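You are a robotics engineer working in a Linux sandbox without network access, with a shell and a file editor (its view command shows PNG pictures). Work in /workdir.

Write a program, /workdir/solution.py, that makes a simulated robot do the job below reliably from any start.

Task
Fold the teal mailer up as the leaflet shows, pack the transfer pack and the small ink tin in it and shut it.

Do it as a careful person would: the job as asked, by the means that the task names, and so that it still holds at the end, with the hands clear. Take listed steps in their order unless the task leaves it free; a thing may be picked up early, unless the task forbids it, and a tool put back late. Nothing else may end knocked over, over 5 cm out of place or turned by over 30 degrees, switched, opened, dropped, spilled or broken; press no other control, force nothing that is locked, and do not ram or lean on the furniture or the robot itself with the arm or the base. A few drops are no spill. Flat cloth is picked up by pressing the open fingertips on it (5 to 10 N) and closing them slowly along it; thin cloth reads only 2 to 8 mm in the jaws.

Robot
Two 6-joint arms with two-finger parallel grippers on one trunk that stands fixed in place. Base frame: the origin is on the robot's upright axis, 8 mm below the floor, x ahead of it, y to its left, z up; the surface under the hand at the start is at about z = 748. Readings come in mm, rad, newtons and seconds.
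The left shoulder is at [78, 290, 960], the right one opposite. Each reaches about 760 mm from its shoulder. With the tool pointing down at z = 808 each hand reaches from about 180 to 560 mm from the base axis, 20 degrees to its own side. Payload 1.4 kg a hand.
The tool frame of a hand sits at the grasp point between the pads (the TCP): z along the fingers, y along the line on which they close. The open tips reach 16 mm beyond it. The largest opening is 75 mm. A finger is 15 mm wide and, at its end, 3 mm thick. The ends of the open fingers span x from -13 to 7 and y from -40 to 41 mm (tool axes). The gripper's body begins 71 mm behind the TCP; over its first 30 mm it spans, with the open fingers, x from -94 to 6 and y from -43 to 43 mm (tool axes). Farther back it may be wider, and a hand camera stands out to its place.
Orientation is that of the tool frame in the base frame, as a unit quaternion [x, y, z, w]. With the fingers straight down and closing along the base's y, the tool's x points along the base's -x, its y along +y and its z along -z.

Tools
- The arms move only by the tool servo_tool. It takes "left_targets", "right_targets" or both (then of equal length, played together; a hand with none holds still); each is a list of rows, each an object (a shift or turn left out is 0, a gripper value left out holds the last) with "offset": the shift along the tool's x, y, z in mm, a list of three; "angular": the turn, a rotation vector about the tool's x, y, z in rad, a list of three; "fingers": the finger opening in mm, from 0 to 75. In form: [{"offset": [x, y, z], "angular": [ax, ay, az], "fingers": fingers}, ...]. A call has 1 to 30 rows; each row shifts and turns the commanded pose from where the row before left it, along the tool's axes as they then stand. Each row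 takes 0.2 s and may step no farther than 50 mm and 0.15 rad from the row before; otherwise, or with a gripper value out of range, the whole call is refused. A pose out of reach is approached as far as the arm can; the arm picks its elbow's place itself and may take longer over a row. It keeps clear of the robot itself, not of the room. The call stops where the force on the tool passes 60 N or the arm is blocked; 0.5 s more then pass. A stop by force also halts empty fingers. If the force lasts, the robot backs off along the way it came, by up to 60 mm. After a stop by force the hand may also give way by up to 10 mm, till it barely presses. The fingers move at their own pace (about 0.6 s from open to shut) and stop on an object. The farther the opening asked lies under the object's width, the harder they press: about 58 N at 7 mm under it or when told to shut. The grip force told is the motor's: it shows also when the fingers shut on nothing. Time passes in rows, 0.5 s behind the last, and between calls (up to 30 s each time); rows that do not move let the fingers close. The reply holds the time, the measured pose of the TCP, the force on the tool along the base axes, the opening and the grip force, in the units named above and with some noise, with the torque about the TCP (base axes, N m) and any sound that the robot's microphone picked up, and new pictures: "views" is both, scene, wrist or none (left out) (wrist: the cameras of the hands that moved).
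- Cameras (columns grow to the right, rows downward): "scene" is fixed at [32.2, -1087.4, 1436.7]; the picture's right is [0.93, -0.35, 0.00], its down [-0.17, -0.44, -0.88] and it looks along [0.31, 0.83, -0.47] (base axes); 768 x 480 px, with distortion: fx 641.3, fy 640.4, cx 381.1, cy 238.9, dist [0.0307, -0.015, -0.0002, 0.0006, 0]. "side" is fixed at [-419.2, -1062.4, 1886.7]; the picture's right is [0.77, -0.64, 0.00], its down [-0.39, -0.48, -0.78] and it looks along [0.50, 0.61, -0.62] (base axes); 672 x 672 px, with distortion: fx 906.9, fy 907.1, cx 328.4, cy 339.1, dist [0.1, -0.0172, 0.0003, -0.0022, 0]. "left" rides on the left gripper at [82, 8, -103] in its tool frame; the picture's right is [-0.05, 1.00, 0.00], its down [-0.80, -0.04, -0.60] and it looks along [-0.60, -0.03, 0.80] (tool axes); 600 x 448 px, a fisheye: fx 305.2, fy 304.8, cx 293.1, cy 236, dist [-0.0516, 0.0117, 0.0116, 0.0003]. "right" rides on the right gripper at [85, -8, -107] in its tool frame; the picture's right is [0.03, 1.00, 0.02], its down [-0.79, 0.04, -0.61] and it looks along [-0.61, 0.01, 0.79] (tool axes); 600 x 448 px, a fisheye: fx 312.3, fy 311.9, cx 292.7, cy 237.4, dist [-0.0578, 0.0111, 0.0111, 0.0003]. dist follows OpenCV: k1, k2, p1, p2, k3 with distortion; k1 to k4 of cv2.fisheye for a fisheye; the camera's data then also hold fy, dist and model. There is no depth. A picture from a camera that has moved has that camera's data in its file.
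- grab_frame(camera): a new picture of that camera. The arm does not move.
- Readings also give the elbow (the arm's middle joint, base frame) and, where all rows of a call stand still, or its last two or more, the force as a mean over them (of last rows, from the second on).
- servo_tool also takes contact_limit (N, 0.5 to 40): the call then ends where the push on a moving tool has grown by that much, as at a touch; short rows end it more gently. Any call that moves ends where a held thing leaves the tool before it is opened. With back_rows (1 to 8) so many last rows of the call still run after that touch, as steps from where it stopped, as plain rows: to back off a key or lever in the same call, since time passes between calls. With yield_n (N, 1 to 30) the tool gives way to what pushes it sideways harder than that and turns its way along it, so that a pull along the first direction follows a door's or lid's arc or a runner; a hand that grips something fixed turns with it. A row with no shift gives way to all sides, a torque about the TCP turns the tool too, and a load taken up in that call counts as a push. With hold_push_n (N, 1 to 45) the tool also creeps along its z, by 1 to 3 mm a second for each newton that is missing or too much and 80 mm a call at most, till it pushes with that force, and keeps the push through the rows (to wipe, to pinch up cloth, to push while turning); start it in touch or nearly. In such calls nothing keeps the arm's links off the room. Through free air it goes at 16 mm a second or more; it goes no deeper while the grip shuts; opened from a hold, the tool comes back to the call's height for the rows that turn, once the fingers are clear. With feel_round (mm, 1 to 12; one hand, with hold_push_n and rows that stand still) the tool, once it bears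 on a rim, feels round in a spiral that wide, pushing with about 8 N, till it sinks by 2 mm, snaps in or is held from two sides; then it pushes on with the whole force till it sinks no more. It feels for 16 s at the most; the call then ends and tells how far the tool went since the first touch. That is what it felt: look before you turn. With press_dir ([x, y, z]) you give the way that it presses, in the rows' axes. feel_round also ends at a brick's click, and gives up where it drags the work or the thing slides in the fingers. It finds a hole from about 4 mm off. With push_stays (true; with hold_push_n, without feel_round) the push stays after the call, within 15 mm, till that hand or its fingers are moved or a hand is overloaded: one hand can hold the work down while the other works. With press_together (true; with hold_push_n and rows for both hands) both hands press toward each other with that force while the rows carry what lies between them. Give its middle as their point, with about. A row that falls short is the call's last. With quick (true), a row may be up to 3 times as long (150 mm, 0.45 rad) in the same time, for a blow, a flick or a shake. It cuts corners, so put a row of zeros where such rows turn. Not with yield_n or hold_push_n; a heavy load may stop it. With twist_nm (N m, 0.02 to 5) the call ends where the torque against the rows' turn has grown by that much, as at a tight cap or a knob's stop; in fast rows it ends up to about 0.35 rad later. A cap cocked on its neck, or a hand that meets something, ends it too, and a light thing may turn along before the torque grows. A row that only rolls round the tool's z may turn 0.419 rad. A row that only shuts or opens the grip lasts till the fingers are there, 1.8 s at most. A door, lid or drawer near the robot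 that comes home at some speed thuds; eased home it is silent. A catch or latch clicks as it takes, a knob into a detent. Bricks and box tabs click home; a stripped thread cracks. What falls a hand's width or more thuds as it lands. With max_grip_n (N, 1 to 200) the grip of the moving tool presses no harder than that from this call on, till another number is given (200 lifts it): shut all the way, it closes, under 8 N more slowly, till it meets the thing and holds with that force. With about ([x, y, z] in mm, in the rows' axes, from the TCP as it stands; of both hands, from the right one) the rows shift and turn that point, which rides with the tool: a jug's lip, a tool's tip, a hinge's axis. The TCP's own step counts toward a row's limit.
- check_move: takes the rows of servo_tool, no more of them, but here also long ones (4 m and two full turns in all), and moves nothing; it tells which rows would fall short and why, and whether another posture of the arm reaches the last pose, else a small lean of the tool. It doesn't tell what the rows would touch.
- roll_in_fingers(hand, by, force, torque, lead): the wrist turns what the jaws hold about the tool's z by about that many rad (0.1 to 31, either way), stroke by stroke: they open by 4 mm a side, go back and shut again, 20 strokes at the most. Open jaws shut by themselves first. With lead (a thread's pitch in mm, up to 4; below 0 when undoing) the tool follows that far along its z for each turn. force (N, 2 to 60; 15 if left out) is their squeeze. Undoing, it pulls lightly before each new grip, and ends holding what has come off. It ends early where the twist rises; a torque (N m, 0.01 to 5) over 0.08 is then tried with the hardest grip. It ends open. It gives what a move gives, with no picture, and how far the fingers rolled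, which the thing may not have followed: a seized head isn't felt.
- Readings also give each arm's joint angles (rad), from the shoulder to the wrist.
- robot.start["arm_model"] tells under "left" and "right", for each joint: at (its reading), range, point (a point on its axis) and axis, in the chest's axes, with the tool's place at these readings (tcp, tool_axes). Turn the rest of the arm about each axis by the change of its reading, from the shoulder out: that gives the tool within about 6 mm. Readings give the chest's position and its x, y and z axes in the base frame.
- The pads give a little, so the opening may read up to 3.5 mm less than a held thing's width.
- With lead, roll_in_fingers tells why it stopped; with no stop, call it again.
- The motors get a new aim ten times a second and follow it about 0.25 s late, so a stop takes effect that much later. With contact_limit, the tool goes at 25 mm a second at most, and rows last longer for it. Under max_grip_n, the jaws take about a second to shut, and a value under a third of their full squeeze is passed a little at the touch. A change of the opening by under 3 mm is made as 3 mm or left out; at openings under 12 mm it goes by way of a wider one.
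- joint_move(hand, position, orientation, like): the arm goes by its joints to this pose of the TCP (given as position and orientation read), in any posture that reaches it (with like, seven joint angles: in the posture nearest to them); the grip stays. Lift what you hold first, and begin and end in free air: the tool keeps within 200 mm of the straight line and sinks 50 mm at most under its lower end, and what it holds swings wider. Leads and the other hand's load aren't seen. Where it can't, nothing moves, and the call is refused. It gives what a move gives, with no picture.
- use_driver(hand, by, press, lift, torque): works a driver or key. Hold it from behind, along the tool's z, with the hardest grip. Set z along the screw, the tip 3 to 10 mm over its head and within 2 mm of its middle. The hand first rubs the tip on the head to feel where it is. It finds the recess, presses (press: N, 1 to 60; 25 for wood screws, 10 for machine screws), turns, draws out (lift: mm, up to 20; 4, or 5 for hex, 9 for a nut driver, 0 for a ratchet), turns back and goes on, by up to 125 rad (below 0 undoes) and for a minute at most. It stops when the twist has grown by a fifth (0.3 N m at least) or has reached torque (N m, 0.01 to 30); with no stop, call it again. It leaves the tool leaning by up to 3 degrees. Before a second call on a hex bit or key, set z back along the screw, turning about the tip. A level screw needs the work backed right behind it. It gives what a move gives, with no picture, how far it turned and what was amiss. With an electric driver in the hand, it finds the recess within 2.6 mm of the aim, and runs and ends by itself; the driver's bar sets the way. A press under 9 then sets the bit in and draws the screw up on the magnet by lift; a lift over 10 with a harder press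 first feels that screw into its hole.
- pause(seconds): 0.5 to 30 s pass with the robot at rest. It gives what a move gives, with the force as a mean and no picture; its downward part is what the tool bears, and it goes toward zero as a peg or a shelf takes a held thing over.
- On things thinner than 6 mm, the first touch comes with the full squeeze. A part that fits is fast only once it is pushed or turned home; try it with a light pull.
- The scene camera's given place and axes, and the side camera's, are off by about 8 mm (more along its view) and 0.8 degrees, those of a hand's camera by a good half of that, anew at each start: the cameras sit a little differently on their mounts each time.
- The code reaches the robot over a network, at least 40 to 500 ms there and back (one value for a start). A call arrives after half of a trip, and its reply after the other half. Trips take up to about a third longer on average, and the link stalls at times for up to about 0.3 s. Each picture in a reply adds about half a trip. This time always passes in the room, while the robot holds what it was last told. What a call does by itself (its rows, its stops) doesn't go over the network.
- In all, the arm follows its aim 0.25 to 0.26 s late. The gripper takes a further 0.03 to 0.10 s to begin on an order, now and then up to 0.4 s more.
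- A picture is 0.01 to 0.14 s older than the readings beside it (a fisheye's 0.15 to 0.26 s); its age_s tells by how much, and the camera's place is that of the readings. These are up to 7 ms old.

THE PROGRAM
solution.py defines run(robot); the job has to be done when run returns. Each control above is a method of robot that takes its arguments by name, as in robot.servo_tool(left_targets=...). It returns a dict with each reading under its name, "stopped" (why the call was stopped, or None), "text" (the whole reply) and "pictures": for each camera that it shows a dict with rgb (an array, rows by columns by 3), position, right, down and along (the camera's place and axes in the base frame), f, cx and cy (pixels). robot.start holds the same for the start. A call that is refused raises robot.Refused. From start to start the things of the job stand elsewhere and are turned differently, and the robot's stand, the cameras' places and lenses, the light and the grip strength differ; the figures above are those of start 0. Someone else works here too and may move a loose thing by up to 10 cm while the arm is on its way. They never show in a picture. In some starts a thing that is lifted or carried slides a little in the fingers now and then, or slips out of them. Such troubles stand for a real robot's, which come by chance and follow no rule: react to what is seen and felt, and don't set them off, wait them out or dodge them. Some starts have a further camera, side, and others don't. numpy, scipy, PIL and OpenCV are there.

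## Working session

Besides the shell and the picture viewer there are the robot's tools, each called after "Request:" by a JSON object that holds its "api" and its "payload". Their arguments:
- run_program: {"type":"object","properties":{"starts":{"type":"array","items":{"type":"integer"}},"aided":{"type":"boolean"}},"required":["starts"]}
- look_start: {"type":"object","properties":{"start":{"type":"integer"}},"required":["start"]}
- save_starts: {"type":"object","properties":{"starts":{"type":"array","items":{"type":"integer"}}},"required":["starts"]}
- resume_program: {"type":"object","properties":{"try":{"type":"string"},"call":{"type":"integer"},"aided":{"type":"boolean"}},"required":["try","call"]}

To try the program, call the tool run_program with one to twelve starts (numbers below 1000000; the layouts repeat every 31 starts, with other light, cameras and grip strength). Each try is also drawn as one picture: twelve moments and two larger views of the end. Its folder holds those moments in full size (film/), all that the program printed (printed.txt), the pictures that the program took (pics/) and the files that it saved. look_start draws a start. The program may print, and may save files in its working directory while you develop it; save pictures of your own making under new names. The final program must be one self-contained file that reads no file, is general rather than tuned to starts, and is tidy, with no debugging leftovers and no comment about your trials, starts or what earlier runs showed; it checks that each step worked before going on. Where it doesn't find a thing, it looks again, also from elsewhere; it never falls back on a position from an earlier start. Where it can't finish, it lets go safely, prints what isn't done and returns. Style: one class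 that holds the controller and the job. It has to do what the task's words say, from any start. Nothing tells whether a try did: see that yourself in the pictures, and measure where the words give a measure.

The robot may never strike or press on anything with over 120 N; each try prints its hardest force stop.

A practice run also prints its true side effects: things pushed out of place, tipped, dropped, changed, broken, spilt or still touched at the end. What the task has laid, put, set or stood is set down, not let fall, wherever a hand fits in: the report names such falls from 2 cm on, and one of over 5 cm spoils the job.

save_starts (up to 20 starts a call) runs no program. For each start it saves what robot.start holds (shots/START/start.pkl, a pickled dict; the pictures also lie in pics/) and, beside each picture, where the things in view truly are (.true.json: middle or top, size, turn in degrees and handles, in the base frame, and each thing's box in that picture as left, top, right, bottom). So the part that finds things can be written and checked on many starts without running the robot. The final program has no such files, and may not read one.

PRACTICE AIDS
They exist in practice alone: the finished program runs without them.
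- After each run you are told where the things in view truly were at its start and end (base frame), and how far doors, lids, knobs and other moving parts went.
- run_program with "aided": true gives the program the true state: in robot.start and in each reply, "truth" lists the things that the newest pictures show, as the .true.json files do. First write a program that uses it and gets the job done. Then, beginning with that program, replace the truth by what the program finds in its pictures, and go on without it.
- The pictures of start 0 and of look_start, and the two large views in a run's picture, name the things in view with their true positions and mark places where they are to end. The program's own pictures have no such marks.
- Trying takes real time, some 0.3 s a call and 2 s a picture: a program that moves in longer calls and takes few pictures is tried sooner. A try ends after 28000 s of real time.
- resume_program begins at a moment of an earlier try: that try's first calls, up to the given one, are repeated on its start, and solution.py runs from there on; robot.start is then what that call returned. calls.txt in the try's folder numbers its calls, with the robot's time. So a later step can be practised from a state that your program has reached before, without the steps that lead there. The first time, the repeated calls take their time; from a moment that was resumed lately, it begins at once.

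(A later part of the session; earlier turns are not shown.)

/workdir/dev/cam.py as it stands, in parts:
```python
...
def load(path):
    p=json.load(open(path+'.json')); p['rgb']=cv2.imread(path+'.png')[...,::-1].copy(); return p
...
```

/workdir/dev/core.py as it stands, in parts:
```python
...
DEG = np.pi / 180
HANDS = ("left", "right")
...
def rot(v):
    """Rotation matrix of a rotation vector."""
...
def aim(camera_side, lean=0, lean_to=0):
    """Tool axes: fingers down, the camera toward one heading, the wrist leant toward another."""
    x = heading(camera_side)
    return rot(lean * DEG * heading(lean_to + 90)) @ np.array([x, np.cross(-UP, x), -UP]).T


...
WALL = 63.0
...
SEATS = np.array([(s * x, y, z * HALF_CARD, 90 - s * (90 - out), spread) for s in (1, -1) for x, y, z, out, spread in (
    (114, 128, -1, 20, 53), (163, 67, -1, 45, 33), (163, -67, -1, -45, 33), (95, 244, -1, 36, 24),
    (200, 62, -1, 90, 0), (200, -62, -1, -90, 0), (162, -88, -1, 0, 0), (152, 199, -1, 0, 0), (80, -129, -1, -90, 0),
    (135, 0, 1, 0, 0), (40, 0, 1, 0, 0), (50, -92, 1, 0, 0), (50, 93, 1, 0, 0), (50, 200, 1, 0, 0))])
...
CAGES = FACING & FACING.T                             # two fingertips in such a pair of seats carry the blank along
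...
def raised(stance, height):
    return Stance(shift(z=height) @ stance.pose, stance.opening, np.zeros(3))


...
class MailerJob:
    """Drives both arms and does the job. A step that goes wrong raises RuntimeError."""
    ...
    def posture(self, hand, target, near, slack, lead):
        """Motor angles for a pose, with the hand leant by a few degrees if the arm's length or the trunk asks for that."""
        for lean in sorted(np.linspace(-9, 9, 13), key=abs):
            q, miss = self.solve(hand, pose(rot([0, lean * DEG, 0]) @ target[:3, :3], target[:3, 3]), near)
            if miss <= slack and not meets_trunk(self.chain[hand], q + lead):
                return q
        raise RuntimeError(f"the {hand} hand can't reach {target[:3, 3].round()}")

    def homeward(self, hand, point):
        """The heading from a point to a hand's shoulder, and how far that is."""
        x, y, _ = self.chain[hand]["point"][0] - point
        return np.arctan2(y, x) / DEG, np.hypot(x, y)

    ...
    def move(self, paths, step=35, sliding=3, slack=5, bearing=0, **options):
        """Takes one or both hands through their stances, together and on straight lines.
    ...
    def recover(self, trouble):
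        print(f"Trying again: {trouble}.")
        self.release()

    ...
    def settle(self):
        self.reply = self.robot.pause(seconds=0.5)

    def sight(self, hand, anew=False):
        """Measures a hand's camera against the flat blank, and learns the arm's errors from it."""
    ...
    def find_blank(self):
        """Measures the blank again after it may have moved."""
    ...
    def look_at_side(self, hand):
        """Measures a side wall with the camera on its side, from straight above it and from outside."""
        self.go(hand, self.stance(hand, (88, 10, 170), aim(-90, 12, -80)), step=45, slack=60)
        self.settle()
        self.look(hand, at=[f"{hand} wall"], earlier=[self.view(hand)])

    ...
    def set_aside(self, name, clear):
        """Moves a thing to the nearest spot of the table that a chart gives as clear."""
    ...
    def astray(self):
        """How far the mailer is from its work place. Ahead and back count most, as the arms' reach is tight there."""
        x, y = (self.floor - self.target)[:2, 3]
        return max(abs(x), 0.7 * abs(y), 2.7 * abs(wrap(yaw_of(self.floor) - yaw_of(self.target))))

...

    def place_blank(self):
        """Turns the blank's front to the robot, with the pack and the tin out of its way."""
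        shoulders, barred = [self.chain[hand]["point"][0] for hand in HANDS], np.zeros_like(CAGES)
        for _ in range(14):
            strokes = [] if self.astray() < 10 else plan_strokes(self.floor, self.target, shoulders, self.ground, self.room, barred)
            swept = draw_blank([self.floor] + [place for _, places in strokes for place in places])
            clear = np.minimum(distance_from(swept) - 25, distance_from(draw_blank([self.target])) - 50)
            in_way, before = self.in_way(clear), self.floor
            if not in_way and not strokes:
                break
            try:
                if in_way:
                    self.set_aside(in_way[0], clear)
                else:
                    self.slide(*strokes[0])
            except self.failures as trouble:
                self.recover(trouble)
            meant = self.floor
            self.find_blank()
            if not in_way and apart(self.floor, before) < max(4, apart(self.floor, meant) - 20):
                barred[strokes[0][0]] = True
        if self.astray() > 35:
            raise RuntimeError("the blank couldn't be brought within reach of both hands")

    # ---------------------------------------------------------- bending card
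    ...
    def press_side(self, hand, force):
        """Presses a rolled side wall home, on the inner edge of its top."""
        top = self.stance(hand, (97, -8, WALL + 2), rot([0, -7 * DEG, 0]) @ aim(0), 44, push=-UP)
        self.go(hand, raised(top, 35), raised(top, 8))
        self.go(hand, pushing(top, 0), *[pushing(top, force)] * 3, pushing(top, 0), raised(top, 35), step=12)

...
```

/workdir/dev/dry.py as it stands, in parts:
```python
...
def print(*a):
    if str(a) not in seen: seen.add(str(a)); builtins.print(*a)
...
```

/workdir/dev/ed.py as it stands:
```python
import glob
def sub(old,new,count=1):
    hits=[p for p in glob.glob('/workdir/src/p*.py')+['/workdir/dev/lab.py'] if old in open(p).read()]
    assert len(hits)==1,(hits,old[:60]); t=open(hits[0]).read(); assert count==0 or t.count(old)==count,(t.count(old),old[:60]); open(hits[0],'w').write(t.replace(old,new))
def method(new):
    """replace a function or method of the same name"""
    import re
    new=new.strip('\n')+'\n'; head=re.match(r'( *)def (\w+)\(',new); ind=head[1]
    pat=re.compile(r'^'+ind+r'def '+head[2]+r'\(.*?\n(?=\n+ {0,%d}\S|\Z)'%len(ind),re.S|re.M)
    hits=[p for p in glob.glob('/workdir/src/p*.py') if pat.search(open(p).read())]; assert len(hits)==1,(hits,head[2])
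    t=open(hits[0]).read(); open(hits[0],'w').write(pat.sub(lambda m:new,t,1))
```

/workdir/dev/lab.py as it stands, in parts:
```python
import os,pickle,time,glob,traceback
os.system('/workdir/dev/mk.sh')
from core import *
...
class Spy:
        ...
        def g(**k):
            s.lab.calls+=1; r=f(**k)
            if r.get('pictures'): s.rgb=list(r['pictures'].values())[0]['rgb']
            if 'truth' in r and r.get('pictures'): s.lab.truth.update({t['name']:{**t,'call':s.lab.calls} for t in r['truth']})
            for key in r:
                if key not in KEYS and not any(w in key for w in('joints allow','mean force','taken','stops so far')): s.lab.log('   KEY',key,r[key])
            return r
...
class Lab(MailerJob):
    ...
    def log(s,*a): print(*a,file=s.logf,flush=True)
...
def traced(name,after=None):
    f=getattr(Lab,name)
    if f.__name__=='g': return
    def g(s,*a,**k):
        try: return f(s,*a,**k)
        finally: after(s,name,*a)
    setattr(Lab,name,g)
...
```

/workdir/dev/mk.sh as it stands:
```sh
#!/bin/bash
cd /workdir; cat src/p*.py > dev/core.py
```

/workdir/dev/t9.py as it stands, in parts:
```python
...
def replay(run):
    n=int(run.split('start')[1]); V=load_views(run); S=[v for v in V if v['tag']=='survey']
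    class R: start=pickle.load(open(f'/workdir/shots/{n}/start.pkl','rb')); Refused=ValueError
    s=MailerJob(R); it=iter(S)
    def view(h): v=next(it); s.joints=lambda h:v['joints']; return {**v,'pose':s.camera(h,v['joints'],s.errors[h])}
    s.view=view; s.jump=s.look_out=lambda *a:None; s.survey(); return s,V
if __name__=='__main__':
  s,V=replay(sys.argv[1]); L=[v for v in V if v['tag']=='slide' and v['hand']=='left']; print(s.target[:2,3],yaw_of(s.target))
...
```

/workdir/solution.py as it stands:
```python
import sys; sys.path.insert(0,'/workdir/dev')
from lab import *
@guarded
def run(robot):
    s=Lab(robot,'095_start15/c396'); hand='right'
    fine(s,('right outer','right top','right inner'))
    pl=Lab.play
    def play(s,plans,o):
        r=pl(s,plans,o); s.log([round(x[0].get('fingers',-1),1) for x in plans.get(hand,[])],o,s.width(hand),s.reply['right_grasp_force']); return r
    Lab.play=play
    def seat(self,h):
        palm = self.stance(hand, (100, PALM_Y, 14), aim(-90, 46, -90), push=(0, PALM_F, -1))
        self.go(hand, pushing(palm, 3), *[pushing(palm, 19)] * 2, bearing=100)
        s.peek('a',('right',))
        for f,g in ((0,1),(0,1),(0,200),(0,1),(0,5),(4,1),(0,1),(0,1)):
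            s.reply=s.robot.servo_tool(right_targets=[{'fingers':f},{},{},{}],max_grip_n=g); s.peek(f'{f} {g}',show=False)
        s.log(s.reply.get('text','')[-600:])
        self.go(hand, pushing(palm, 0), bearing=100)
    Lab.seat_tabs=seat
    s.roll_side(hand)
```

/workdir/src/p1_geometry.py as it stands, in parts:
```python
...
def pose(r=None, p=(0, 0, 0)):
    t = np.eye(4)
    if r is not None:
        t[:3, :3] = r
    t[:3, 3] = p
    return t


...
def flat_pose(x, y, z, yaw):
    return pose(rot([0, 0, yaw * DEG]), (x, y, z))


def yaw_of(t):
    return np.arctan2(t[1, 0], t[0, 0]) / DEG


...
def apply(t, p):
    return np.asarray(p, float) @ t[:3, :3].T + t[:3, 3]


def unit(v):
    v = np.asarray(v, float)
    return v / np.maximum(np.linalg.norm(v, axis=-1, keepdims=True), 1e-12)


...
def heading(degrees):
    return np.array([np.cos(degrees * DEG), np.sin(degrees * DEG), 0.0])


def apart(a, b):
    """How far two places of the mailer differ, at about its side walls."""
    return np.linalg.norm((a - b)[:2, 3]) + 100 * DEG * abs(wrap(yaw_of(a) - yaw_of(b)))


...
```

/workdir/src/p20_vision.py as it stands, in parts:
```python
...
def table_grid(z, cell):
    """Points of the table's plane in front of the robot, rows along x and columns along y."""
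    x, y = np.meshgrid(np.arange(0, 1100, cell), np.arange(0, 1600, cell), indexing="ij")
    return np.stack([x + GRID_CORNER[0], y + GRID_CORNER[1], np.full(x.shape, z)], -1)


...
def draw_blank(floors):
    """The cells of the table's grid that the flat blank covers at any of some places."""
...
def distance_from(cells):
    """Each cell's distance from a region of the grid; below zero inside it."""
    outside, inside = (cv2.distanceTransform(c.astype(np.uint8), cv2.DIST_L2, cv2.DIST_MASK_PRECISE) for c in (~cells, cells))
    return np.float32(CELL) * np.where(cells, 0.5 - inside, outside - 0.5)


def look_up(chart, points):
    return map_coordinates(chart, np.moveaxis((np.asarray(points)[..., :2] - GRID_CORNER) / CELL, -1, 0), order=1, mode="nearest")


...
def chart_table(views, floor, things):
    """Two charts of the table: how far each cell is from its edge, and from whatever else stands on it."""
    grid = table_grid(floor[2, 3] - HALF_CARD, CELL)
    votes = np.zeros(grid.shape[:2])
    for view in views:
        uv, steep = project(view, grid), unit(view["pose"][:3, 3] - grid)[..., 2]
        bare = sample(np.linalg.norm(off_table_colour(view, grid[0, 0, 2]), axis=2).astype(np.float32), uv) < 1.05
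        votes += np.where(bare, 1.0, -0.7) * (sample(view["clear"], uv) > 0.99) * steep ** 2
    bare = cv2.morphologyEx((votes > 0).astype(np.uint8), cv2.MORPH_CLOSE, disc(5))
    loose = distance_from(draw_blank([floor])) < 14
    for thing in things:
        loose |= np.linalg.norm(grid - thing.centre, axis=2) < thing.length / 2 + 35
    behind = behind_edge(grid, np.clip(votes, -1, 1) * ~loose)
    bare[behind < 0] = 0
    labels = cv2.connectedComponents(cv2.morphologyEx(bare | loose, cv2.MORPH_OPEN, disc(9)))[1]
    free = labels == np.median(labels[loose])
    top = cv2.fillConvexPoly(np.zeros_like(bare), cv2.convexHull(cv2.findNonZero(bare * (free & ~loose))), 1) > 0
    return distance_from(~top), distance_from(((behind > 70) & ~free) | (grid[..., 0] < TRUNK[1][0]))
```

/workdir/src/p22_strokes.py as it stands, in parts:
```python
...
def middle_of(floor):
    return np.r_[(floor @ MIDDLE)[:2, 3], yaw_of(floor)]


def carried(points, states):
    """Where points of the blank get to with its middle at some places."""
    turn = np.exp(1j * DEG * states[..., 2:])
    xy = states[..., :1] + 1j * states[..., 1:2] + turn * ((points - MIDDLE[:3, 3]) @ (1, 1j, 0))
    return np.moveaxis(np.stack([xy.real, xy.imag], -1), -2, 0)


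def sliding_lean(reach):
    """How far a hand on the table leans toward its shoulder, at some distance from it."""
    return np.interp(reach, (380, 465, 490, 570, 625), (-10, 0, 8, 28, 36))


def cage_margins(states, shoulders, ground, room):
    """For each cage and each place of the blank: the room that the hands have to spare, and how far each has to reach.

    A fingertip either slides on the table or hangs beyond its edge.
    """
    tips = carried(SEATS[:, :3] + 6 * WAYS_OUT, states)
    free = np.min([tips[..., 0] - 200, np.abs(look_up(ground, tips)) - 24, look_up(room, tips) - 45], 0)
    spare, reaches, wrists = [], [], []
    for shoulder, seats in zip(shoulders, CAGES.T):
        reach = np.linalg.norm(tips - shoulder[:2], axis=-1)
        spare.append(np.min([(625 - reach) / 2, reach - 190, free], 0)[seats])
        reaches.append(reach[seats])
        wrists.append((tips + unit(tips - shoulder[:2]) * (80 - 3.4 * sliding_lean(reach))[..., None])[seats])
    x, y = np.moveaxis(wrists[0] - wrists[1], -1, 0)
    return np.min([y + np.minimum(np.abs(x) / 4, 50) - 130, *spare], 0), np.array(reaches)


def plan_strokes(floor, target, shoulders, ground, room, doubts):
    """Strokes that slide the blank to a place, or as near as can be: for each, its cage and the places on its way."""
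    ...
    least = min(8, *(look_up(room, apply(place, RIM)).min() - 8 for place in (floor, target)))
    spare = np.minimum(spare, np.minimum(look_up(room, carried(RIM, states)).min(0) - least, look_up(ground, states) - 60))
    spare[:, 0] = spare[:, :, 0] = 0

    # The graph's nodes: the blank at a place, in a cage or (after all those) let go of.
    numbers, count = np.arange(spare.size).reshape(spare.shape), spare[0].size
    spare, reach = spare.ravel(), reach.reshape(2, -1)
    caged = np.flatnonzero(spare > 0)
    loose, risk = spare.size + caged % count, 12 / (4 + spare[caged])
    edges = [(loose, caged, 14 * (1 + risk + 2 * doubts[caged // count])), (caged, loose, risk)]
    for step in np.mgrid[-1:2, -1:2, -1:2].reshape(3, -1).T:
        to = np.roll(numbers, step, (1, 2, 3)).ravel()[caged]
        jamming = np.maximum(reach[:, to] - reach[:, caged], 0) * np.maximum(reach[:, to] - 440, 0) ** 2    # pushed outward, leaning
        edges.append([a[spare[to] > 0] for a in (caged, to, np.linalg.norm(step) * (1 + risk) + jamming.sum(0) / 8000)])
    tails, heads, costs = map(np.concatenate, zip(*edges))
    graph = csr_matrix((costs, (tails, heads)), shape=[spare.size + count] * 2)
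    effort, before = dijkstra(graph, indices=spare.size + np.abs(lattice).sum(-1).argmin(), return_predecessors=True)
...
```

```bash
cd /workdir && cat > dev/t15.py <<'E'
import sys; sys.path.insert(0,'/workdir/dev')
from t9 import *
C={}
for run in '091_start0 092_start1 084_start2 084_start12 095_start9 095_start15 095_start20 095_start27 075_start8 065_start5 063_start19'.split():
    try: s,V=replay(run)
    except Exception as e: print(run,repr(e)[:50]); continue
    m=middle_of(s.floor); g=lambda x,y:look_up(s.ground,[[x,y]])[0]; e=[min(x for x in range(100,600) if g(x,y)>0) for y in(-200,200)]
    print(run,m.round(),'edge',e,'dist',g(*m[:2]).round(),'room',look_up(s.room,[m])[0].round(),s.target[:2,3],yaw_of(s.target)); C[run]=(s.floor,s.target,s.ground,s.room)
pickle.dump((C,[s.chain[h]['point'][0] for h in HANDS]),open('/workdir/dev/charts.pkl','wb'))
E
cat > dev/t16.py <<'E'
import sys; sys.path.insert(0,'/workdir/dev')
from lab import *
C,sh=pickle.load(open('/workdir/dev/charts.pkl','rb'))
print(SEATS[CAGES][:,:,:2].astype(int).reshape(-1,4).tolist())
def desc(P,ground): return ' '.join(f"{SEATS[CAGES[c],:2].astype(int).ravel().tolist()}{''.join('h' if look_up(ground,[apply(p[0],x[:3])])[0]<0 else 't' for x in SEATS[CAGES[c]])}n{len(p)}>{p[-1][:2,3].astype(int).tolist()}{yaw_of(p[-1]):.0f}".replace(' ','') for c,p in P)
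if __name__=='__main__':
  for run,(floor,target,ground,room) in C.items():
    t=time.time(); P=plan_strokes(floor,target,sh,ground,room,np.zeros(len(CAGES))); print(run[4:],round(time.time()-t,1),round(yaw_of(floor)),desc(P,ground))
E
cd /tmp; python3 /workdir/dev/t15.py;  python3 /workdir/dev/t16.py
```

```text
091_start0 [487. -23. 156.] edge [196, 250] dist 263.0 room 286.0 [400.   0.] -90.0
092_start1 [445.  61. -19.] edge [184, 178] dist 264.0 room 278.0 [400.   0.] -90.0
084_start2 [416. 122. -89.] edge [208, 178] dist 233.0 room 277.0 [392.   0.] -90.0
084_start12 [ 500.   -8. -135.] edge [298, 238] dist 228.0 room 343.0 [400.   0.] -90.0
095_start9 [418.  21. 167.] edge [184, 148] dist 253.0 room 282.0 [392.   0.] -90.0
095_start15 [ 417. -177.   60.] edge [232, 250] dist 186.0 room 288.0 [400.   0.] -90.0
095_start20 [483.  58.  37.] edge [262, 340] dist 167.0 room 354.0 [400.   0.] -90.0
095_start27 [ 377. -281. -111.] edge [178, 274] dist 214.0 room 248.0 [400.   0.] -90.0
075_start8 [426. -38. -82.] edge [160, 196] dist 249.0 room 285.0 [400.   0.] -90.0
065_start5 [419.  48. -63.] edge [166, 160] dist 260.0 room 251.0 [392.   0.] -90.0
063_start19 [312. -30. 146.] edge [206, 148] dist 129.0 room 183.0 [392.   0.] -90.0
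[[114, 128, -114, 128], [114, 128, -163, -67], [114, 128, -95, 244], [163, 67, -163, -67], [163, -67, -114, 128], [163, -67, -163, 67], [163, -67, -95, 244], [95, 244, -114, 128], [95, 244, -163, -67], [-114, 128, 114, 128], [-114, 128, 163, -67], [-114, 128, 95, 244], [-163, 67, 163, -67], [-163, -67, 114, 128], [-163, -67, 163, 67], [-163, -67, 95, 244], [-95, 244, 114, 128], [-95, 244, 163, -67]]
start0 1.3 156 [163,-67,-95,244]ttn7>[422,-64]-179 [-163,-67,163,67]ttn19>[400,0]-90
start1 1.3 -19 [-163,67,163,-67]ttn15>[400,0]-90
start2 1.2 -89 [-163,-67,163,67]ttn9>[392,0]-90
start12 1.3 -135 [-163,-67,163,67]ttn10>[400,0]-90
start9 1.0 167 [-163,-67,95,244]ttn13>[377,58]-133 [-163,-67,163,67]ttn10>[392,0]-90
start15 1.0 60 [95,244,-163,-67]ttn12>[437,-56]5 [-114,128,163,-67]ttn20>[400,0]-90
start20 1.2 37 [95,244,-163,-67]ttn8>[473,-92]7 [-114,128,163,-67]ttn20>[400,0]-90
start27 0.9 -111 [-163,-67,163,67]ttn19>[400,0]-90
start8 1.1 -82 [-163,-67,163,67]ttn3>[400,0]-90
start5 1.2 -63 [-163,67,163,-67]ttn6>[392,0]-90
start19 1.2 146 [163,-67,-95,244]ttn8>[391,25]-179 [-163,-67,114,128]ttn19>[392,0]-90
```

```bash
cd /workdir && python3 - <<'E'
import sys; sys.path.insert(0,'/workdir/dev')
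from ed import *
method('''
    def slide(self, cage, places):
        """Slides the blank through some places with the fingertips in two of its corners, learning from their lag how hard to push."""
        def at(hand, place, out=0, push=(0, 0, 0)):
            point = apply(place, SEATS[seats[hand], :3] + out * WAYS_OUT[seats[hand]]) + height[hand] * UP
            home, reach = self.homeward(hand, point)
            return Stance(pose(aim(home, sliding_lean(reach), home), point), 0, np.array(push))

        def along(hand):
            own, other = (np.array([at(h, place).pose[:3, 3] for place in places]) for h in (hand, OTHER[hand]))
            pushes = drag[hand] * unit(np.gradient(own, axis=0)) + 0.8 * unit(other - own) - 2 * UP
            return [at(hand, place, 0, push) for place, push in zip(places, pushes)]

        seats, height, drag = dict(zip(HANDS, CAGES[cage])), dict.fromkeys(HANDS, 0), dict.fromkeys(HANDS, 2.4)
        self.move({hand: [raised(at(hand, places[0], 16), 65)] for hand in HANDS}, slack=40)
        self.settle()
        for hand in HANDS:
            self.sight(hand)
        if apart(self.floor, places[0]) > 25:
            return
        first, last, places = self.floor, places[-1], [self.floor, *places[1:]]
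        self.move({hand: [raised(at(hand, first, 16), 15)] for hand in HANDS})
        self.move({hand: [at(hand, first, 12), at(hand, first, 12, -2 * UP), at(hand, first, 0, -2 * UP - 3 * first[:3, :3] @ WAYS_OUT[seat])]
                   for hand, seat in seats.items()}, 14)
        for stage in np.array_split(np.arange(len(places)), 1 + len(places) // 4):
            self.move({hand: [along(hand)[k] for k in stage] for hand in HANDS}, 14)
            for hand in HANDS:
                lag = (self.goal[hand].pose - self.tip(hand))[:3, 3]
                height[hand] = np.clip(height[hand] - lag[2], -2, 4)
                drag[hand] = np.clip(drag[hand] + 0.2 * lag[:2] @ unit(self.goal[hand].push[:2]), 0.5, 6)
        self.move({hand: [along(hand)[-1]] * 3 + [at(hand, last), raised(at(hand, last, 5), 25)] for hand in HANDS}, 14, slack=20)
        self.floor = last
''')
method('''
    def place_blank(self):
        """Turns the blank's front to the robot, with the pack and the tin out of its way."""
        shoulders, doubts = [self.chain[hand]["point"][0] for hand in HANDS], np.zeros(len(CAGES))
        for count in range(14):
            strokes = [] if self.astray() < 9 + count else plan_strokes(self.floor, self.target, shoulders, self.ground, self.room, doubts)
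            swept = draw_blank([self.floor] + [place for _, places in strokes for place in places])
            clear = np.minimum(distance_from(swept) - 25, distance_from(draw_blank([self.target])) - 50)
            in_way, before = self.in_way(clear), self.floor
            if not in_way and not strokes:
                break
            try:
                if in_way:
                    self.set_aside(in_way[0], clear)
                else:
                    self.slide(*strokes[0])
            except self.failures as trouble:
                self.recover(trouble)
            self.find_blank()
            if not in_way and apart(self.floor, before) < apart(self.floor, strokes[0][1][-1]) / 2:
                doubts[strokes[0][0]] += 1
        if self.astray() > 35:
            raise RuntimeError("the blank couldn't be brought within reach of both hands")
''')
sub("np.abs(look_up(ground, tips)) - 24","look_up(ground, tips) - 20")
sub('''how far each has to reach.

    A fingertip either slides on the table or hangs beyond its edge.
    """''','''how far each has to reach."""''')
E
cat > dev/t17.py <<'E'
import sys,json; sys.path.insert(0,'/workdir/dev')
from t16 import *
rng=np.random.default_rng(1); G=table_grid(0,CELL)
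for n in range(31):
    T={}
    for f in glob.glob(f'/workdir/shots/{n}/pics/*.true.json'): T.update({t['name']:t for t in json.load(open(f))['things']})
    m=T['teal mailer']; floor=flat_pose(m['centre'][0]-14,m['centre'][1],745,m['yaw']); mid=(floor@MIDDLE)[:3,3]; out=[]
    for dist,sl in((165,-12),(165,12),(230,0)):
        d=((G-mid)@heading(sl)).astype(np.float32); ground=d+dist; room=np.minimum(max(290,540-dist,740-mid[0])-d,G[...,0]-132)
        target=flat_pose(400,0,745,-90); P=plan_strokes(floor,target,sh,ground,room,np.zeros(len(CAGES)))
        out.append(f"{len(P)}:{apart(P[-1][1][-1] if P else floor,target):.0f}")
    print(n,middle_of(floor).round(),*out,end=' | ')
E
cd /tmp; python3 /workdir/dev/t17.py | tail -1
```

```text
0 [482. -27. 156.] 3:0 2:0 2:0 | 1 [440.  65. -17.] 2:0 2:0 1:0 | 2 [416. 120. -89.] 1:0 1:0 1:0 | 3 [464.  24. 172.] 2:0 1:0 1:0 | 4 [ 446.   11. -126.] 1:0 1:0 1:0 | 5 [417.  47. -63.] 1:0 1:0 1:0 | 6 [481.  27. -38.] 1:0 2:0 1:0 | 7 [ 458. -105. -138.] 2:0 1:0 1:0 | 8 [418. -35. -82.] 1:0 1:0 1:0 | 9 [410.  21. 167.] 2:0 3:0 2:0 | 10 [465.  67.  21.] 2:0 3:0 2:0 | 11 [328. -28. 166.] 0:246 0:246 0:246 | 12 [ 505.   -9. -135.] 2:0 1:0 1:0 | 13 [390. -33. -34.] 1:0 1:0 1:0 | 14 [ 446. -121.    0.] 1:0 1:0 1:0 | 15 [ 415. -170.   61.] 3:0 2:0 2:0 | 16 [ 428. -194. -118.] 2:0 1:0 1:0 | 17 [ 442. -136. -150.] 2:0 1:0 1:0 | 18 [461. 156. -60.] 1:0 2:0 1:0 | 19 [314. -28. 146.] 2:0 2:0 2:0 | 20 [490.  65.  37.] 2:0 4:0 2:0 | 21 [ 398.   41. -112.] 1:0 1:0 1:0 | 22 [ 400.  -78. -178.] 1:0 1:0 1:0 | 23 [ 478. -188.  -23.] 1:0 1:0 1:0 | 24 [ 477.   50. -140.] 2:0 1:0 1:0 | 25 [448.  19. -39.] 1:0 1:0 1:0 | 26 [345.  -8. -81.] 1:0 1:0 1:0 | 27 [ 383. -279. -110.] 1:0 1:0 1:0 | 28 [ 461.  -94. -133.] 2:0 1:0 1:0 | 29 [ 378. -146. -125.] 1:0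 1:0 1:0 | 30 [425. -39. -61.] 1:0 1:0 1:0 | 
```

```bash
cd /workdir && cat > dev/t18.py <<'E'
import sys,json; sys.path.insert(0,'/workdir/dev')
from t16 import *
G=table_grid(0,CELL); mid=np.array([328,-28,166.]); d=(G[...,0]-328).astype(np.float32)
sp,r=cage_margins(mid[None],sh,d+165,np.minimum(400-d,G[...,0]-132))
t=carried(SEATS[:,:3],mid[None])[:,0]
for c,a,b in zip(CAGES,sp[:,0],r[...,0].T):
    if a>-60: print(SEATS[c,:2].ravel(),a.round(),b.round(),t[c].round().ravel())
E
cd /tmp; python3 /workdir/dev/t18.py | tail -n +2; ls /workdir/shots/11/pics
```

```text
[114. 128. -95. 244.] -36.0 [395. 324.] [ 200.  -71.  374. -234.]
[ 163.  -67. -114.  128.] -4.0 [214. 404.] [ 199.  130.  421. -126.]
[ 163.  -67. -163.   67.] -4.0 [214. 478.] [199. 130. 483. -79.]
[163. -67. -95. 244.] -4.0 [214. 324.] [ 199.  130.  374. -234.]
[-163.  -67.   95.  244.] -24.0 [522. 166.] [ 516.   51.  190. -188.]
000_left.json
000_left.png
000_left.true.json
000_right.json
000_right.png
000_right.true.json
000_scene.json
000_scene.png
000_scene.true.json
000_side.json
000_side.png
000_side.true.json
```

View /workdir/shots/11/pics/000_scene.png

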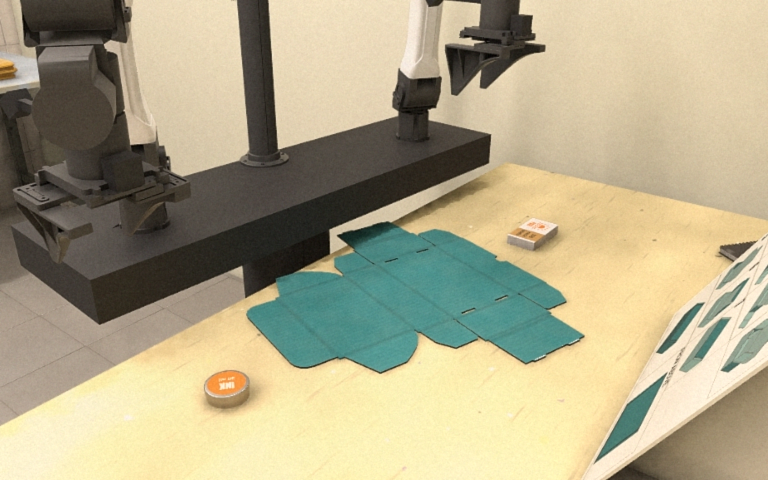

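```bash
cd /workdir && python3 - <<'E'
import sys; sys.path.insert(0,'/workdir/dev')
from ed import *
sub("tips[..., 0] - 200, look_up(ground, tips) - 20, look_up(room, tips) - 45","tips[..., 0] - 183, look_up(ground, tips) - 14, look_up(room, tips) - 40")
sub("reach - 190, free","reach - 180, free")
sub("(grid[..., 0] < TRUNK[1][0])","(grid[..., 0] < 100)")
E
cat > dev/t18.py <<'E'
import sys,json; sys.path.insert(0,'/workdir/dev')
from t16 import *
rng=np.random.default_rng(1); G=table_grid(0,CELL); tot=[]
for n in range(31):
    T={}
    for f in glob.glob(f'/workdir/shots/{n}/pics/*.true.json'): T.update({t['name']:t for t in json.load(open(f))['things']})
    m=T['teal mailer']; floor=flat_pose(m['centre'][0]-14,m['centre'][1],745,m['yaw']); mid=middle_of(floor)
    d=(G[...,0]-mid[0]).astype(np.float32); ground=d+min(210,mid[0]-170); room=max(290,740-mid[0])-d
    a=rng.uniform(0,7,400); r=rng.uniform(30,100,400); S=mid+np.c_[r*np.cos(a),r*np.sin(a),rng.normal(0,10,400)]; S2=mid+rng.normal(0,(8,6,1.5),(400,3))
    o=[int(100*(cage_margins(s,sh,g,room)[0].max(0)<=0).mean()) for s,g in((S2,ground),(S,ground),(S,abs(ground)))]; tot.append(o)
    if max(o): print(n,o,end=' ')
print(np.mean(tot,0))
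E
cd /tmp; python3 /workdir/dev/t18.py | tail -n +2; cd /workdir; grep -l -i "someone\|nudg" runs/*/printed.txt runs/*/log.txt | head
```

```text
0 [0, 3, 1] 3 [0, 7, 4] 6 [0, 1, 1] 9 [0, 3, 3] 10 [0, 3, 1] 11 [7, 36, 36] 12 [0, 1, 1] 14 [0, 3, 3] 17 [0, 1, 1] 19 [0, 18, 18] 22 [0, 4, 4] 23 [0, 4, 4] [0.2 2.7 2.5]
```

```bash
cd /workdir && python3 - <<'E'
import sys; sys.path.insert(0,'/workdir/dev')
from ed import *
sub("tips[..., 0] - 183,","tips[..., 0] - 175,")
sub("reach - 180, free","reach - 175, free")
sub("12 / (4 + spare[caged])","16 / (2 + spare[caged])")
E
cat > dev/whole.py <<'E'
import sys; sys.path.insert(0,'/workdir/dev')
from lab import *
@guarded
def run(robot):
    def short(s,name,*a): s.log({'slide':f"slide{a and a[0]}>{s.floor[:2,3].astype(int)}{yaw_of(s.floor):.0f}",'find_blank':f"={s.floor[:2,3].astype(int)}{yaw_of(s.floor):.0f}",'seat_tabs':f"tabs@{getattr(s,'top',0):.0f}"}.get(name,name))
    for n in('slide','find_blank','set_aside','rake','lift_side','seat_tabs','roll_side','press_side'): traced(n,short)
    go=MailerJob.go
    def g(s,h,*st,**k):
        if k.get('bearing') and st[-1].push.any(): s.top=-st[-1].push[2]
        go(s,h,*st,**k)
    Lab.go=g
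    Lab(robot).run()
E
sed -i "s/if cut and o\[:cut\[0\]\].count('>')<=11 and o\[cut\[0\]:cut\[0\]+2\]=='>f': o='(flat ok) '+o\[cut\[0\]:\]/c0=o.find('>calibrate')\n        if cut and 0<=c0<cut[0] and o[c0:cut[0]].count('>')<=11 and o[cut[0]:cut[0]+2]=='>f': o=o[:c0]+'(flat ok) '+o[cut[0]:]/" S
cp dev/whole.py solution.py; timeout 560 python3 dev/dry.py 0 9 10 11 15 19 20 22 23 27 2>&1 | grep -v "card\|SHELF" | cut -c1-130; cat /tmp/dry/err.txt; rm -f /tmp/dry/err.txt
```

```text
fold_side>press_side:1628 arms -4 wrist wrist true
fold_side>press_side:1629 arms -6 wrist wrist true
fold_side>look_at_side:1122 arms 10 rail wrist true
The mailer is folded, packed and shut.
9 fold_side>press_side:1628 arms -5 wrist wrist true
fold_side>press_side:1629 arms -7 wrist wrist true
The mailer is folded, packed and shut.
10 The mailer is folded, packed and shut.
11 The mailer is folded, packed and shut.
15 The mailer is folded, packed and shut.
19 The mailer is folded, packed and shut.
20 rake The mailer is folded, packed and shut.
22 The mailer is folded, packed and shut.
23 The mailer is folded, packed and shut.
The mailer is folded, packed and shut.
dry donecat: /tmp/dry/err.txt: No such file or directory
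```

```bash
cd /workdir && python3 - <<'E'
import sys; sys.path.insert(0,'/workdir/dev')
from ed import *
sub("(97, -8, WALL + 2), rot([0, -7 * DEG, 0]) @ aim(0), 44","(99, -8, WALL + 3), aim(0), 44")
sub("Presses a rolled side wall home, on the inner edge of its top.","Presses a rolled side wall home from above.")
sub("(88, 10, 170), aim(-90, 12, -80)","(112, 10, 170), aim(-105, 12, -80)")
E
timeout 560 python3 dev/dry.py 8 2>&1 | grep -v "SHELF" | grep "look_at_side\|arms\|done" | cut -c1-130; cat /tmp/dry/err.txt; rm -f /tmp/dry/err.txt
```

```text
fold_side>press_side:1628 arms 23 wrist wrist true
fold_side>press_side:1629 arms 21 wrist wrist true
fold_side>look_at_side:1122 arms 25 rail wrist true
dry donecat: /tmp/dry/err.txt: No such file or directory
```

Request:
{"api": "run_program", "payload": {"starts": [20,9,11,33], "aided": true}}

```text
start 20: the program ran to its end; ended at 126 s after 74 calls; force stops 0; side effects: none; picture: runs/113_start20/film.png
truly, at the start (base frame, mm): teal mailer middle [537.0, 21.0, 749.0], turned 37.0 degrees; transfer pack middle [614.0, 258.0, 756.0], turned -97.0 degrees; teal mailer inside top [535.0, 24.0, 751.0], turned 37.0 degrees; small ink tin middle [340.0, -474.0, 757.0], turned 35.0 degrees; teal mailer tuck flap middle [372.0, 237.0, 749.0], turned to -0.0 degrees (shut 90.0, open 0.0); teal mailer lid middle [425.0, 168.0, 749.0], turned to -0.0 degrees (shut 90.0, open 0.0); teal mailer right lid wing middle [517.0, 238.0, 749.0], turned to 0.0 degrees (shut 90.0, open 0.0); teal mailer left lid wing middle [333.0, 98.0, 749.0], turned to 0.0 degrees (shut 90.0, open 0.0); teal mailer left inner wall middle [375.0, -103.0, 749.0], turned to 0.0 degrees (shut 90.0, open 0.0)
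truly, at the end (base frame, mm): teal mailer middle [586.0, -31.0, 749.0], turned -21.0 degrees; transfer pack middle [515.0, 381.0, 756.0], turned -170.0 degrees; teal mailer inside top [587.0, -27.0, 751.0], turned -21.0 degrees; small ink tin middle [340.0, -474.0, 757.0], turned 35.0 degrees; teal mailer left front ear middle [434.0, -72.0, 749.0], turned to 0.0 degrees (shut 90.0, open 0.0); teal mailer left lid wing middle [543.0, 183.0, 749.0], turned to -0.0 degrees (shut 90.0, open 0.0); teal mailer left inner wall middle [395.0, 41.0, 749.0], turned to 0.2 degrees (shut 90.0, open 0.0); teal mailer left back ear middle [499.0, 100.0, 749.0], turned to -0.0 degrees (shut 90.0, open 0.0); teal mailer left wall top middle [427.0, 29.0, 749.0], turned to 0.1 degrees (shut 90.0, open 0.0); teal mailer front wall middle [553.0, -118.0, 749.0], turned to 0.1 degrees (shut 90.0, open 0.0); teal mailer left outer wall middle [460.0, 17.0, 749.0], turned to -0.1 degrees (shut 90.0, open 0.0); teal mailer lid middle [651.0, 142.0, 749.0], turned to 0.1 degrees (shut 90.0, open 0.0); teal mailer back wall middle [619.0, 56.0, 749.0], turned to -0.1 degrees (shut 90.0, open 0.0); teal mailer tuck flap middle [682.0, 224.0, 750.0], turned to 0.2 degrees (shut 90.0, open 0.0); teal mailer right front ear middle [673.0, -161.0, 750.0], turned to 0.2 degrees (shut 90.0, open 0.0)
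truly, parts that move: teal mailer tuck flap turns from 90 (shut) to 0 (open) degrees: -0 at the start, -0 to 0.2 on the way, 0.2 at the end; teal mailer lid turns from 90 (shut) to 0 (open) degrees: -0 at the start, -0.5 to 0.1 on the way, 0.1 at the end; teal mailer right lid wing turns from 90 (shut) to 0 (open) degrees: 0 at the start, 0 to 0.1 on the way, 0 at the end; teal mailer left lid wing turns from 90 (shut) to 0 (open) degrees: 0 at the start, 0 to 0 on the way, -0 at the end; teal mailer left inner wall turns from 90 (shut) to 0 (open) degrees: 0 at the start, 0 to 0.2 on the way, 0.2 at the end; teal mailer left back ear turns from 90 (shut) to 0 (open) degrees: 0 at the start, 0 to 0 on the way, -0 at the end; teal mailer back wall turns from 90 (shut) to 0 (open) degrees: -0 at the start, -0.1 to 0.3 on the way, -0.1 at the end; teal mailer left wall top turns from 90 (shut) to 0 (open) degrees: 0 at the start, -0.1 to 0.1 on the way, 0.1 at the end
Giving up: the blank couldn't be brought within reach of both hands. Not done: bring the mailer within reach; crease the lid's left wing; crease the lid's right wing; raise the front wall; turn the left front ear in; turn the right front ear in; turn the left back ear in; turn the right back ear in; roll the right wall over the ears; roll the left wall over the ears; put the transfer pack in; put the small ink tin in; shut the lid.

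start 9: the program ran to its end; ended at 919 s after 600 calls; force stops 0; side effects: none; picture: runs/113_start9/film.png
truly, at the start (base frame, mm): teal mailer middle [436.0, 75.0, 742.0], turned 167.0 degrees; transfer pack middle [453.0, 284.0, 750.0], turned 33.0 degrees; teal mailer inside top [435.0, 71.0, 744.0], turned 167.0 degrees; small ink tin middle [438.0, -354.0, 749.0], turned -6.0 degrees; teal mailer right lid wing middle [282.0, -80.0, 742.0], turned to 0.0 degrees (shut 90.0, open 0.0); teal mailer tuck flap middle [375.0, -191.0, 742.0], turned to -0.0 degrees (shut 90.0, open 0.0); teal mailer lid middle [395.0, -105.0, 742.0], turned to -0.0 degrees (shut 90.0, open 0.0); teal mailer right back ear middle [291.0, 14.0, 742.0], turned to 0.0 degrees (shut 90.0, open 0.0); teal mailer back wall middle [415.0, -16.0, 742.0], turned to -0.0 degrees (shut 90.0, open 0.0); teal mailer left lid wing middle [507.0, -132.0, 742.0], turned to 0.0 degrees (shut 90.0, open 0.0); teal mailer right outer wall middle [304.0, 105.0, 742.0], turned to 0.0 degrees (shut 90.0, open 0.0); teal mailer right wall top middle [271.0, 112.0, 742.0], turned to 0.0 degrees (shut 90.0, open 0.0); teal mailer left back ear middle [540.0, -43.0, 742.0], turned to 0.0 degrees (shut 90.0, open 0.0); teal mailer right inner wall middle [237.0, 120.0, 742.0], turned to 0.0 degrees (shut 90.0, open 0.0); teal mailer right front ear middle [332.0, 192.0, 742.0], turned to -0.0 degrees (shut 90.0, open 0.0); teal mailer left outer wall middle [568.0, 44.0, 742.0], turned to 0.0 degrees (shut 90.0, open 0.0)
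truly, at the end (base frame, mm): teal mailer middle [403.0, 0.0, 742.0], turned -90.0 degrees; transfer pack middle [402.0, 30.0, 753.0], turned -91.0 degrees; teal mailer inside top [407.0, 0.0, 744.0], turned -90.0 degrees; small ink tin middle [438.0, -354.0, 749.0], turned -6.0 degrees; teal mailer front wall middle [341.0, 0.0, 774.0], turned to 88.9 degrees (shut 90.0, open 0.0); teal mailer right front ear middle [368.0, -100.0, 773.0], turned to 89.5 degrees (shut 90.0, open 0.0); teal mailer right wall top middle [403.0, -101.0, 806.0], turned to 81.9 degrees (shut 90.0, open 0.0); teal mailer left wall top middle [403.0, 100.0, 805.0], turned to 89.7 degrees (shut 90.0, open 0.0); teal mailer right inner wall middle [403.0, -97.0, 775.0], turned to 97.4 degrees (shut 90.0, open 0.0); teal mailer right outer wall middle [403.0, -104.0, 774.0], turned to 89.6 degrees (shut 90.0, open 0.0); teal mailer left lid wing middle [486.0, 90.0, 867.0], turned to 94.7 degrees (shut 90.0, open 0.0); teal mailer left front ear middle [369.0, 100.0, 773.0], turned to 89.5 degrees (shut 90.0, open 0.0); teal mailer left outer wall middle [403.0, 103.0, 774.0], turned to 89.6 degrees (shut 90.0, open 0.0); teal mailer left inner wall middle [403.0, 96.0, 774.0], turned to 89.7 degrees (shut 90.0, open 0.0); teal mailer right lid wing middle [486.0, -93.0, 867.0], turned to 88.8 degrees (shut 90.0, open 0.0); teal mailer left back ear middle [437.0, 100.0, 773.0], turned to 89.5 degrees (shut 90.0, open 0.0)
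truly, parts that move: teal mailer right lid wing turns from 90 (shut) to 0 (open) degrees: 0 at the start, 0 to 172 on the way, 88.8 at the end; teal mailer tuck flap turns from 90 (shut) to 0 (open) degrees: -0 at the start, -0 to 1.4 on the way, 1.3 at the end; teal mailer lid turns from 90 (shut) to 0 (open) degrees: -0 at the start, -43.2 to 0.2 on the way, -39.7 at the end; teal mailer right back ear turns from 90 (shut) to 0 (open) degrees: 0 at the start, 0 to 172 on the way, 89.5 at the end; teal mailer back wall turns from 90 (shut) to 0 (open) degrees: -0 at the start, -0 to 92.2 on the way, 89.7 at the end; teal mailer left lid wing turns from 90 (shut) to 0 (open) degrees: 0 at the start, 0 to 172 on the way, 94.7 at the end; teal mailer right outer wall turns from 90 (shut) to 0 (open) degrees: 0 at the start, 0 to 90.5 on the way, 89.6 at the end; teal mailer right wall top turns from 90 (shut) to 0 (open) degrees: 0 at the start, 0 to 84.7 on the way, 81.9 at the end
Trying again: the right hand can't reach [ 281. -120.  767.].
Trying again: the small ink tin wasn't found.
SystemError('too many troubles') RuntimeError("the small ink tin wasn't found") [('run', 12), ('run', 1859), ('work', 1852), ('_attempt', 129), ('attempt', 1837), ('pack', 1791), ('_attempt', 129), ('attempt', 1842), ('_recover', 133)]

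start 11: the program ran to its end; ended at 966 s after 542 calls; force stops 0; side effects: none; picture: runs/113_start11/film.png
truly, at the start (base frame, mm): teal mailer middle [355.0, 25.0, 747.0], turned 166.0 degrees; transfer pack middle [378.0, 256.0, 754.0], turned -86.0 degrees; teal mailer inside top [354.0, 21.0, 748.0], turned 166.0 degrees; small ink tin middle [340.0, -373.0, 754.0], turned -125.0 degrees; teal mailer right front ear middle [252.0, 144.0, 747.0], turned to -0.0 degrees (shut 90.0, open 0.0); teal mailer front wall middle [377.0, 115.0, 747.0], turned to 0.0 degrees (shut 90.0, open 0.0); teal mailer right outer wall middle [224.0, 56.0, 747.0], turned to -0.0 degrees (shut 90.0, open 0.0); teal mailer tuck flap middle [291.0, -240.0, 747.0], turned to -0.0 degrees (shut 90.0, open 0.0); teal mailer right wall top middle [190.0, 64.0, 747.0], turned to 0.0 degrees (shut 90.0, open 0.0); teal mailer right inner wall middle [156.0, 73.0, 747.0], turned to 0.0 degrees (shut 90.0, open 0.0); teal mailer right back ear middle [209.0, -35.0, 747.0], turned to 0.0 degrees (shut 90.0, open 0.0); teal mailer left front ear middle [500.0, 84.0, 747.0], turned to -0.0 degrees (shut 90.0, open 0.0); teal mailer back wall middle [333.0, -66.0, 747.0], turned to -0.0 degrees (shut 90.0, open 0.0); teal mailer lid middle [311.0, -155.0, 747.0], turned to -0.0 degrees (shut 90.0, open 0.0); teal mailer left outer wall middle [486.0, -7.0, 747.0], turned to 0.0 degrees (shut 90.0, open 0.0); teal mailer left lid wing middle [423.0, -183.0, 747.0], turned to 0.0 degrees (shut 90.0, open 0.0)
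truly, at the end (base frame, mm): teal mailer middle [409.0, -19.0, 747.0], turned -95.0 degrees; transfer pack middle [409.0, 8.0, 757.0], turned -95.0 degrees; teal mailer inside top [413.0, -19.0, 748.0], turned -95.0 degrees; teal mailer right wall top middle [401.0, -119.0, 810.0], turned to 84.1 degrees (shut 90.0, open 0.0); teal mailer right front ear middle [366.0, -116.0, 777.0], turned to 89.5 degrees (shut 90.0, open 0.0); teal mailer right outer wall middle [400.0, -122.0, 778.0], turned to 89.6 degrees (shut 90.0, open 0.0); teal mailer right lid wing middle [402.0, -111.0, 784.0], turned to 89.1 degrees (shut 90.0, open 0.0); teal mailer right inner wall middle [401.0, -115.0, 779.0], turned to 95.2 degrees (shut 90.0, open 0.0); teal mailer left wall top middle [417.0, 81.0, 810.0], turned to 88.5 degrees (shut 90.0, open 0.0); teal mailer right back ear middle [434.0, -121.0, 776.0], turned to 89.6 degrees (shut 90.0, open 0.0); teal mailer left front ear middle [383.0, 84.0, 777.0], turned to 89.5 degrees (shut 90.0, open 0.0); teal mailer left outer wall middle [418.0, 84.0, 778.0], turned to 89.6 degrees (shut 90.0, open 0.0); teal mailer left lid wing middle [417.0, 71.0, 784.0], turned to 93.8 degrees (shut 90.0, open 0.0); teal mailer left inner wall middle [417.0, 77.0, 779.0], turned to 90.8 degrees (shut 90.0, open 0.0); teal mailer lid middle [409.0, -19.0, 807.0], turned to 91.1 degrees (shut 90.0, open 0.0); teal mailer left back ear middle [451.0, 78.0, 776.0], turned to 89.6 degrees (shut 90.0, open 0.0)
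truly, parts that move: teal mailer right front ear turns from 90 (shut) to 0 (open) degrees: -0 at the start, -69.9 to 161.7 on the way, 89.5 at the end; teal mailer front wall turns from 90 (shut) to 0 (open) degrees: 0 at the start, 0 to 158.7 on the way, 89.3 at the end; teal mailer right outer wall turns from 90 (shut) to 0 (open) degrees: -0 at the start, -0 to 90.4 on the way, 89.6 at the end; teal mailer tuck flap turns from 90 (shut) to 0 (open) degrees: -0 at the start, -1.2 to 113.1 on the way, 88.5 at the end; teal mailer right wall top turns from 90 (shut) to 0 (open) degrees: 0 at the start, 0 to 86.1 on the way, 84.1 at the end; teal mailer right inner wall turns from 90 (shut) to 0 (open) degrees: 0 at the start, 0 to 115 on the way, 95.2 at the end; teal mailer right back ear turns from 90 (shut) to 0 (open) degrees: 0 at the start, 0 to 172 on the way, 89.6 at the end; teal mailer left front ear turns from 90 (shut) to 0 (open) degrees: -0 at the start, -69.9 to 162.4 on the way, 89.5 at the end
The mailer is folded, packed and shut.

start 33: the program ran to its end; ended at 908 s after 499 calls; force stops 0; side effects: none; picture: runs/113_start33/film.png
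truly, at the start (base frame, mm): teal mailer middle [375.0, 119.0, 737.0], turned -89.0 degrees; transfer pack middle [340.0, 450.0, 744.0], turned -62.0 degrees; teal mailer inside top [379.0, 119.0, 739.0], turned -89.0 degrees; small ink tin middle [487.0, -132.0, 745.0], turned -13.0 degrees; teal mailer left inner wall middle [372.0, 323.0, 737.0], turned to 0.0 degrees (shut 90.0, open 0.0); teal mailer left wall top middle [373.0, 289.0, 737.0], turned to 0.0 degrees (shut 90.0, open 0.0); teal mailer left outer wall middle [373.0, 254.0, 737.0], turned to 0.0 degrees (shut 90.0, open 0.0); teal mailer left front ear middle [282.0, 245.0, 737.0], turned to -0.0 degrees (shut 90.0, open 0.0); teal mailer left back ear middle [465.0, 248.0, 737.0], turned to 0.0 degrees (shut 90.0, open 0.0); teal mailer front wall middle [282.0, 118.0, 737.0], turned to 0.0 degrees (shut 90.0, open 0.0); teal mailer left lid wing middle [559.0, 237.0, 737.0], turned to 0.0 degrees (shut 90.0, open 0.0); teal mailer back wall middle [468.0, 120.0, 737.0], turned to -0.0 degrees (shut 90.0, open 0.0); teal mailer lid middle [560.0, 121.0, 737.0], turned to -0.0 degrees (shut 90.0, open 0.0); teal mailer right inner wall middle [378.0, -85.0, 737.0], turned to 0.0 degrees (shut 90.0, open 0.0); teal mailer right front ear middle [285.0, -10.0, 737.0], turned to -0.0 degrees (shut 90.0, open 0.0); teal mailer right outer wall middle [377.0, -16.0, 737.0], turned to 0.0 degrees (shut 90.0, open 0.0)
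truly, at the end (base frame, mm): teal mailer middle [424.0, -12.0, 737.0], turned -90.0 degrees; transfer pack middle [422.0, 17.0, 747.0], turned -90.0 degrees; small ink tin middle [422.0, -68.0, 748.0], turned 54.0 degrees; teal mailer right wall top middle [425.0, -112.0, 800.0], turned to 87.3 degrees (shut 90.0, open 0.0); teal mailer left wall top middle [424.0, 89.0, 800.0], turned to 88.4 degrees (shut 90.0, open 0.0); teal mailer right front ear middle [390.0, -112.0, 768.0], turned to 89.5 degrees (shut 90.0, open 0.0); teal mailer right outer wall middle [425.0, -115.0, 769.0], turned to 89.6 degrees (shut 90.0, open 0.0); teal mailer right lid wing middle [425.0, -104.0, 774.0], turned to 89.1 degrees (shut 90.0, open 0.0); teal mailer left front ear middle [390.0, 88.0, 768.0], turned to 89.5 degrees (shut 90.0, open 0.0); teal mailer right inner wall middle [425.0, -108.0, 770.0], turned to 92.0 degrees (shut 90.0, open 0.0); teal mailer left outer wall middle [424.0, 92.0, 769.0], turned to 89.6 degrees (shut 90.0, open 0.0); teal mailer left lid wing middle [424.0, 78.0, 775.0], turned to 95.5 degrees (shut 90.0, open 0.0); teal mailer left inner wall middle [424.0, 85.0, 769.0], turned to 91.0 degrees (shut 90.0, open 0.0); teal mailer right back ear middle [458.0, -112.0, 767.0], turned to 89.6 degrees (shut 90.0, open 0.0); teal mailer left back ear middle [458.0, 89.0, 767.0], turned to 89.6 degrees (shut 90.0, open 0.0); teal mailer lid middle [425.0, -12.0, 798.0], turned to 91.0 degrees (shut 90.0, open 0.0)
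truly, parts that move: teal mailer left inner wall turns from 90 (shut) to 0 (open) degrees: 0 at the start, 0 to 114.9 on the way, 91 at the end; teal mailer left wall top turns from 90 (shut) to 0 (open) degrees: 0 at the start, 0 to 98.7 on the way, 88.4 at the end; teal mailer left outer wall turns from 90 (shut) to 0 (open) degrees: 0 at the start, 0 to 90.4 on the way, 89.6 at the end; teal mailer left front ear turns from 90 (shut) to 0 (open) degrees: -0 at the start, -78.9 to 161.8 on the way, 89.5 at the end; teal mailer left back ear turns from 90 (shut) to 0 (open) degrees: 0 at the start, 0 to 172 on the way, 89.6 at the end; teal mailer front wall turns from 90 (shut) to 0 (open) degrees: 0 at the start, 0 to 161.9 on the way, 89.2 at the end; teal mailer left lid wing turns from 90 (shut) to 0 (open) degrees: 0 at the start, 0 to 172 on the way, 95.5 at the end; teal mailer back wall turns from 90 (shut) to 0 (open) degrees: -0 at the start, -0 to 91.6 on the way, 91.2 at the end
The mailer is folded, packed and shut.
```

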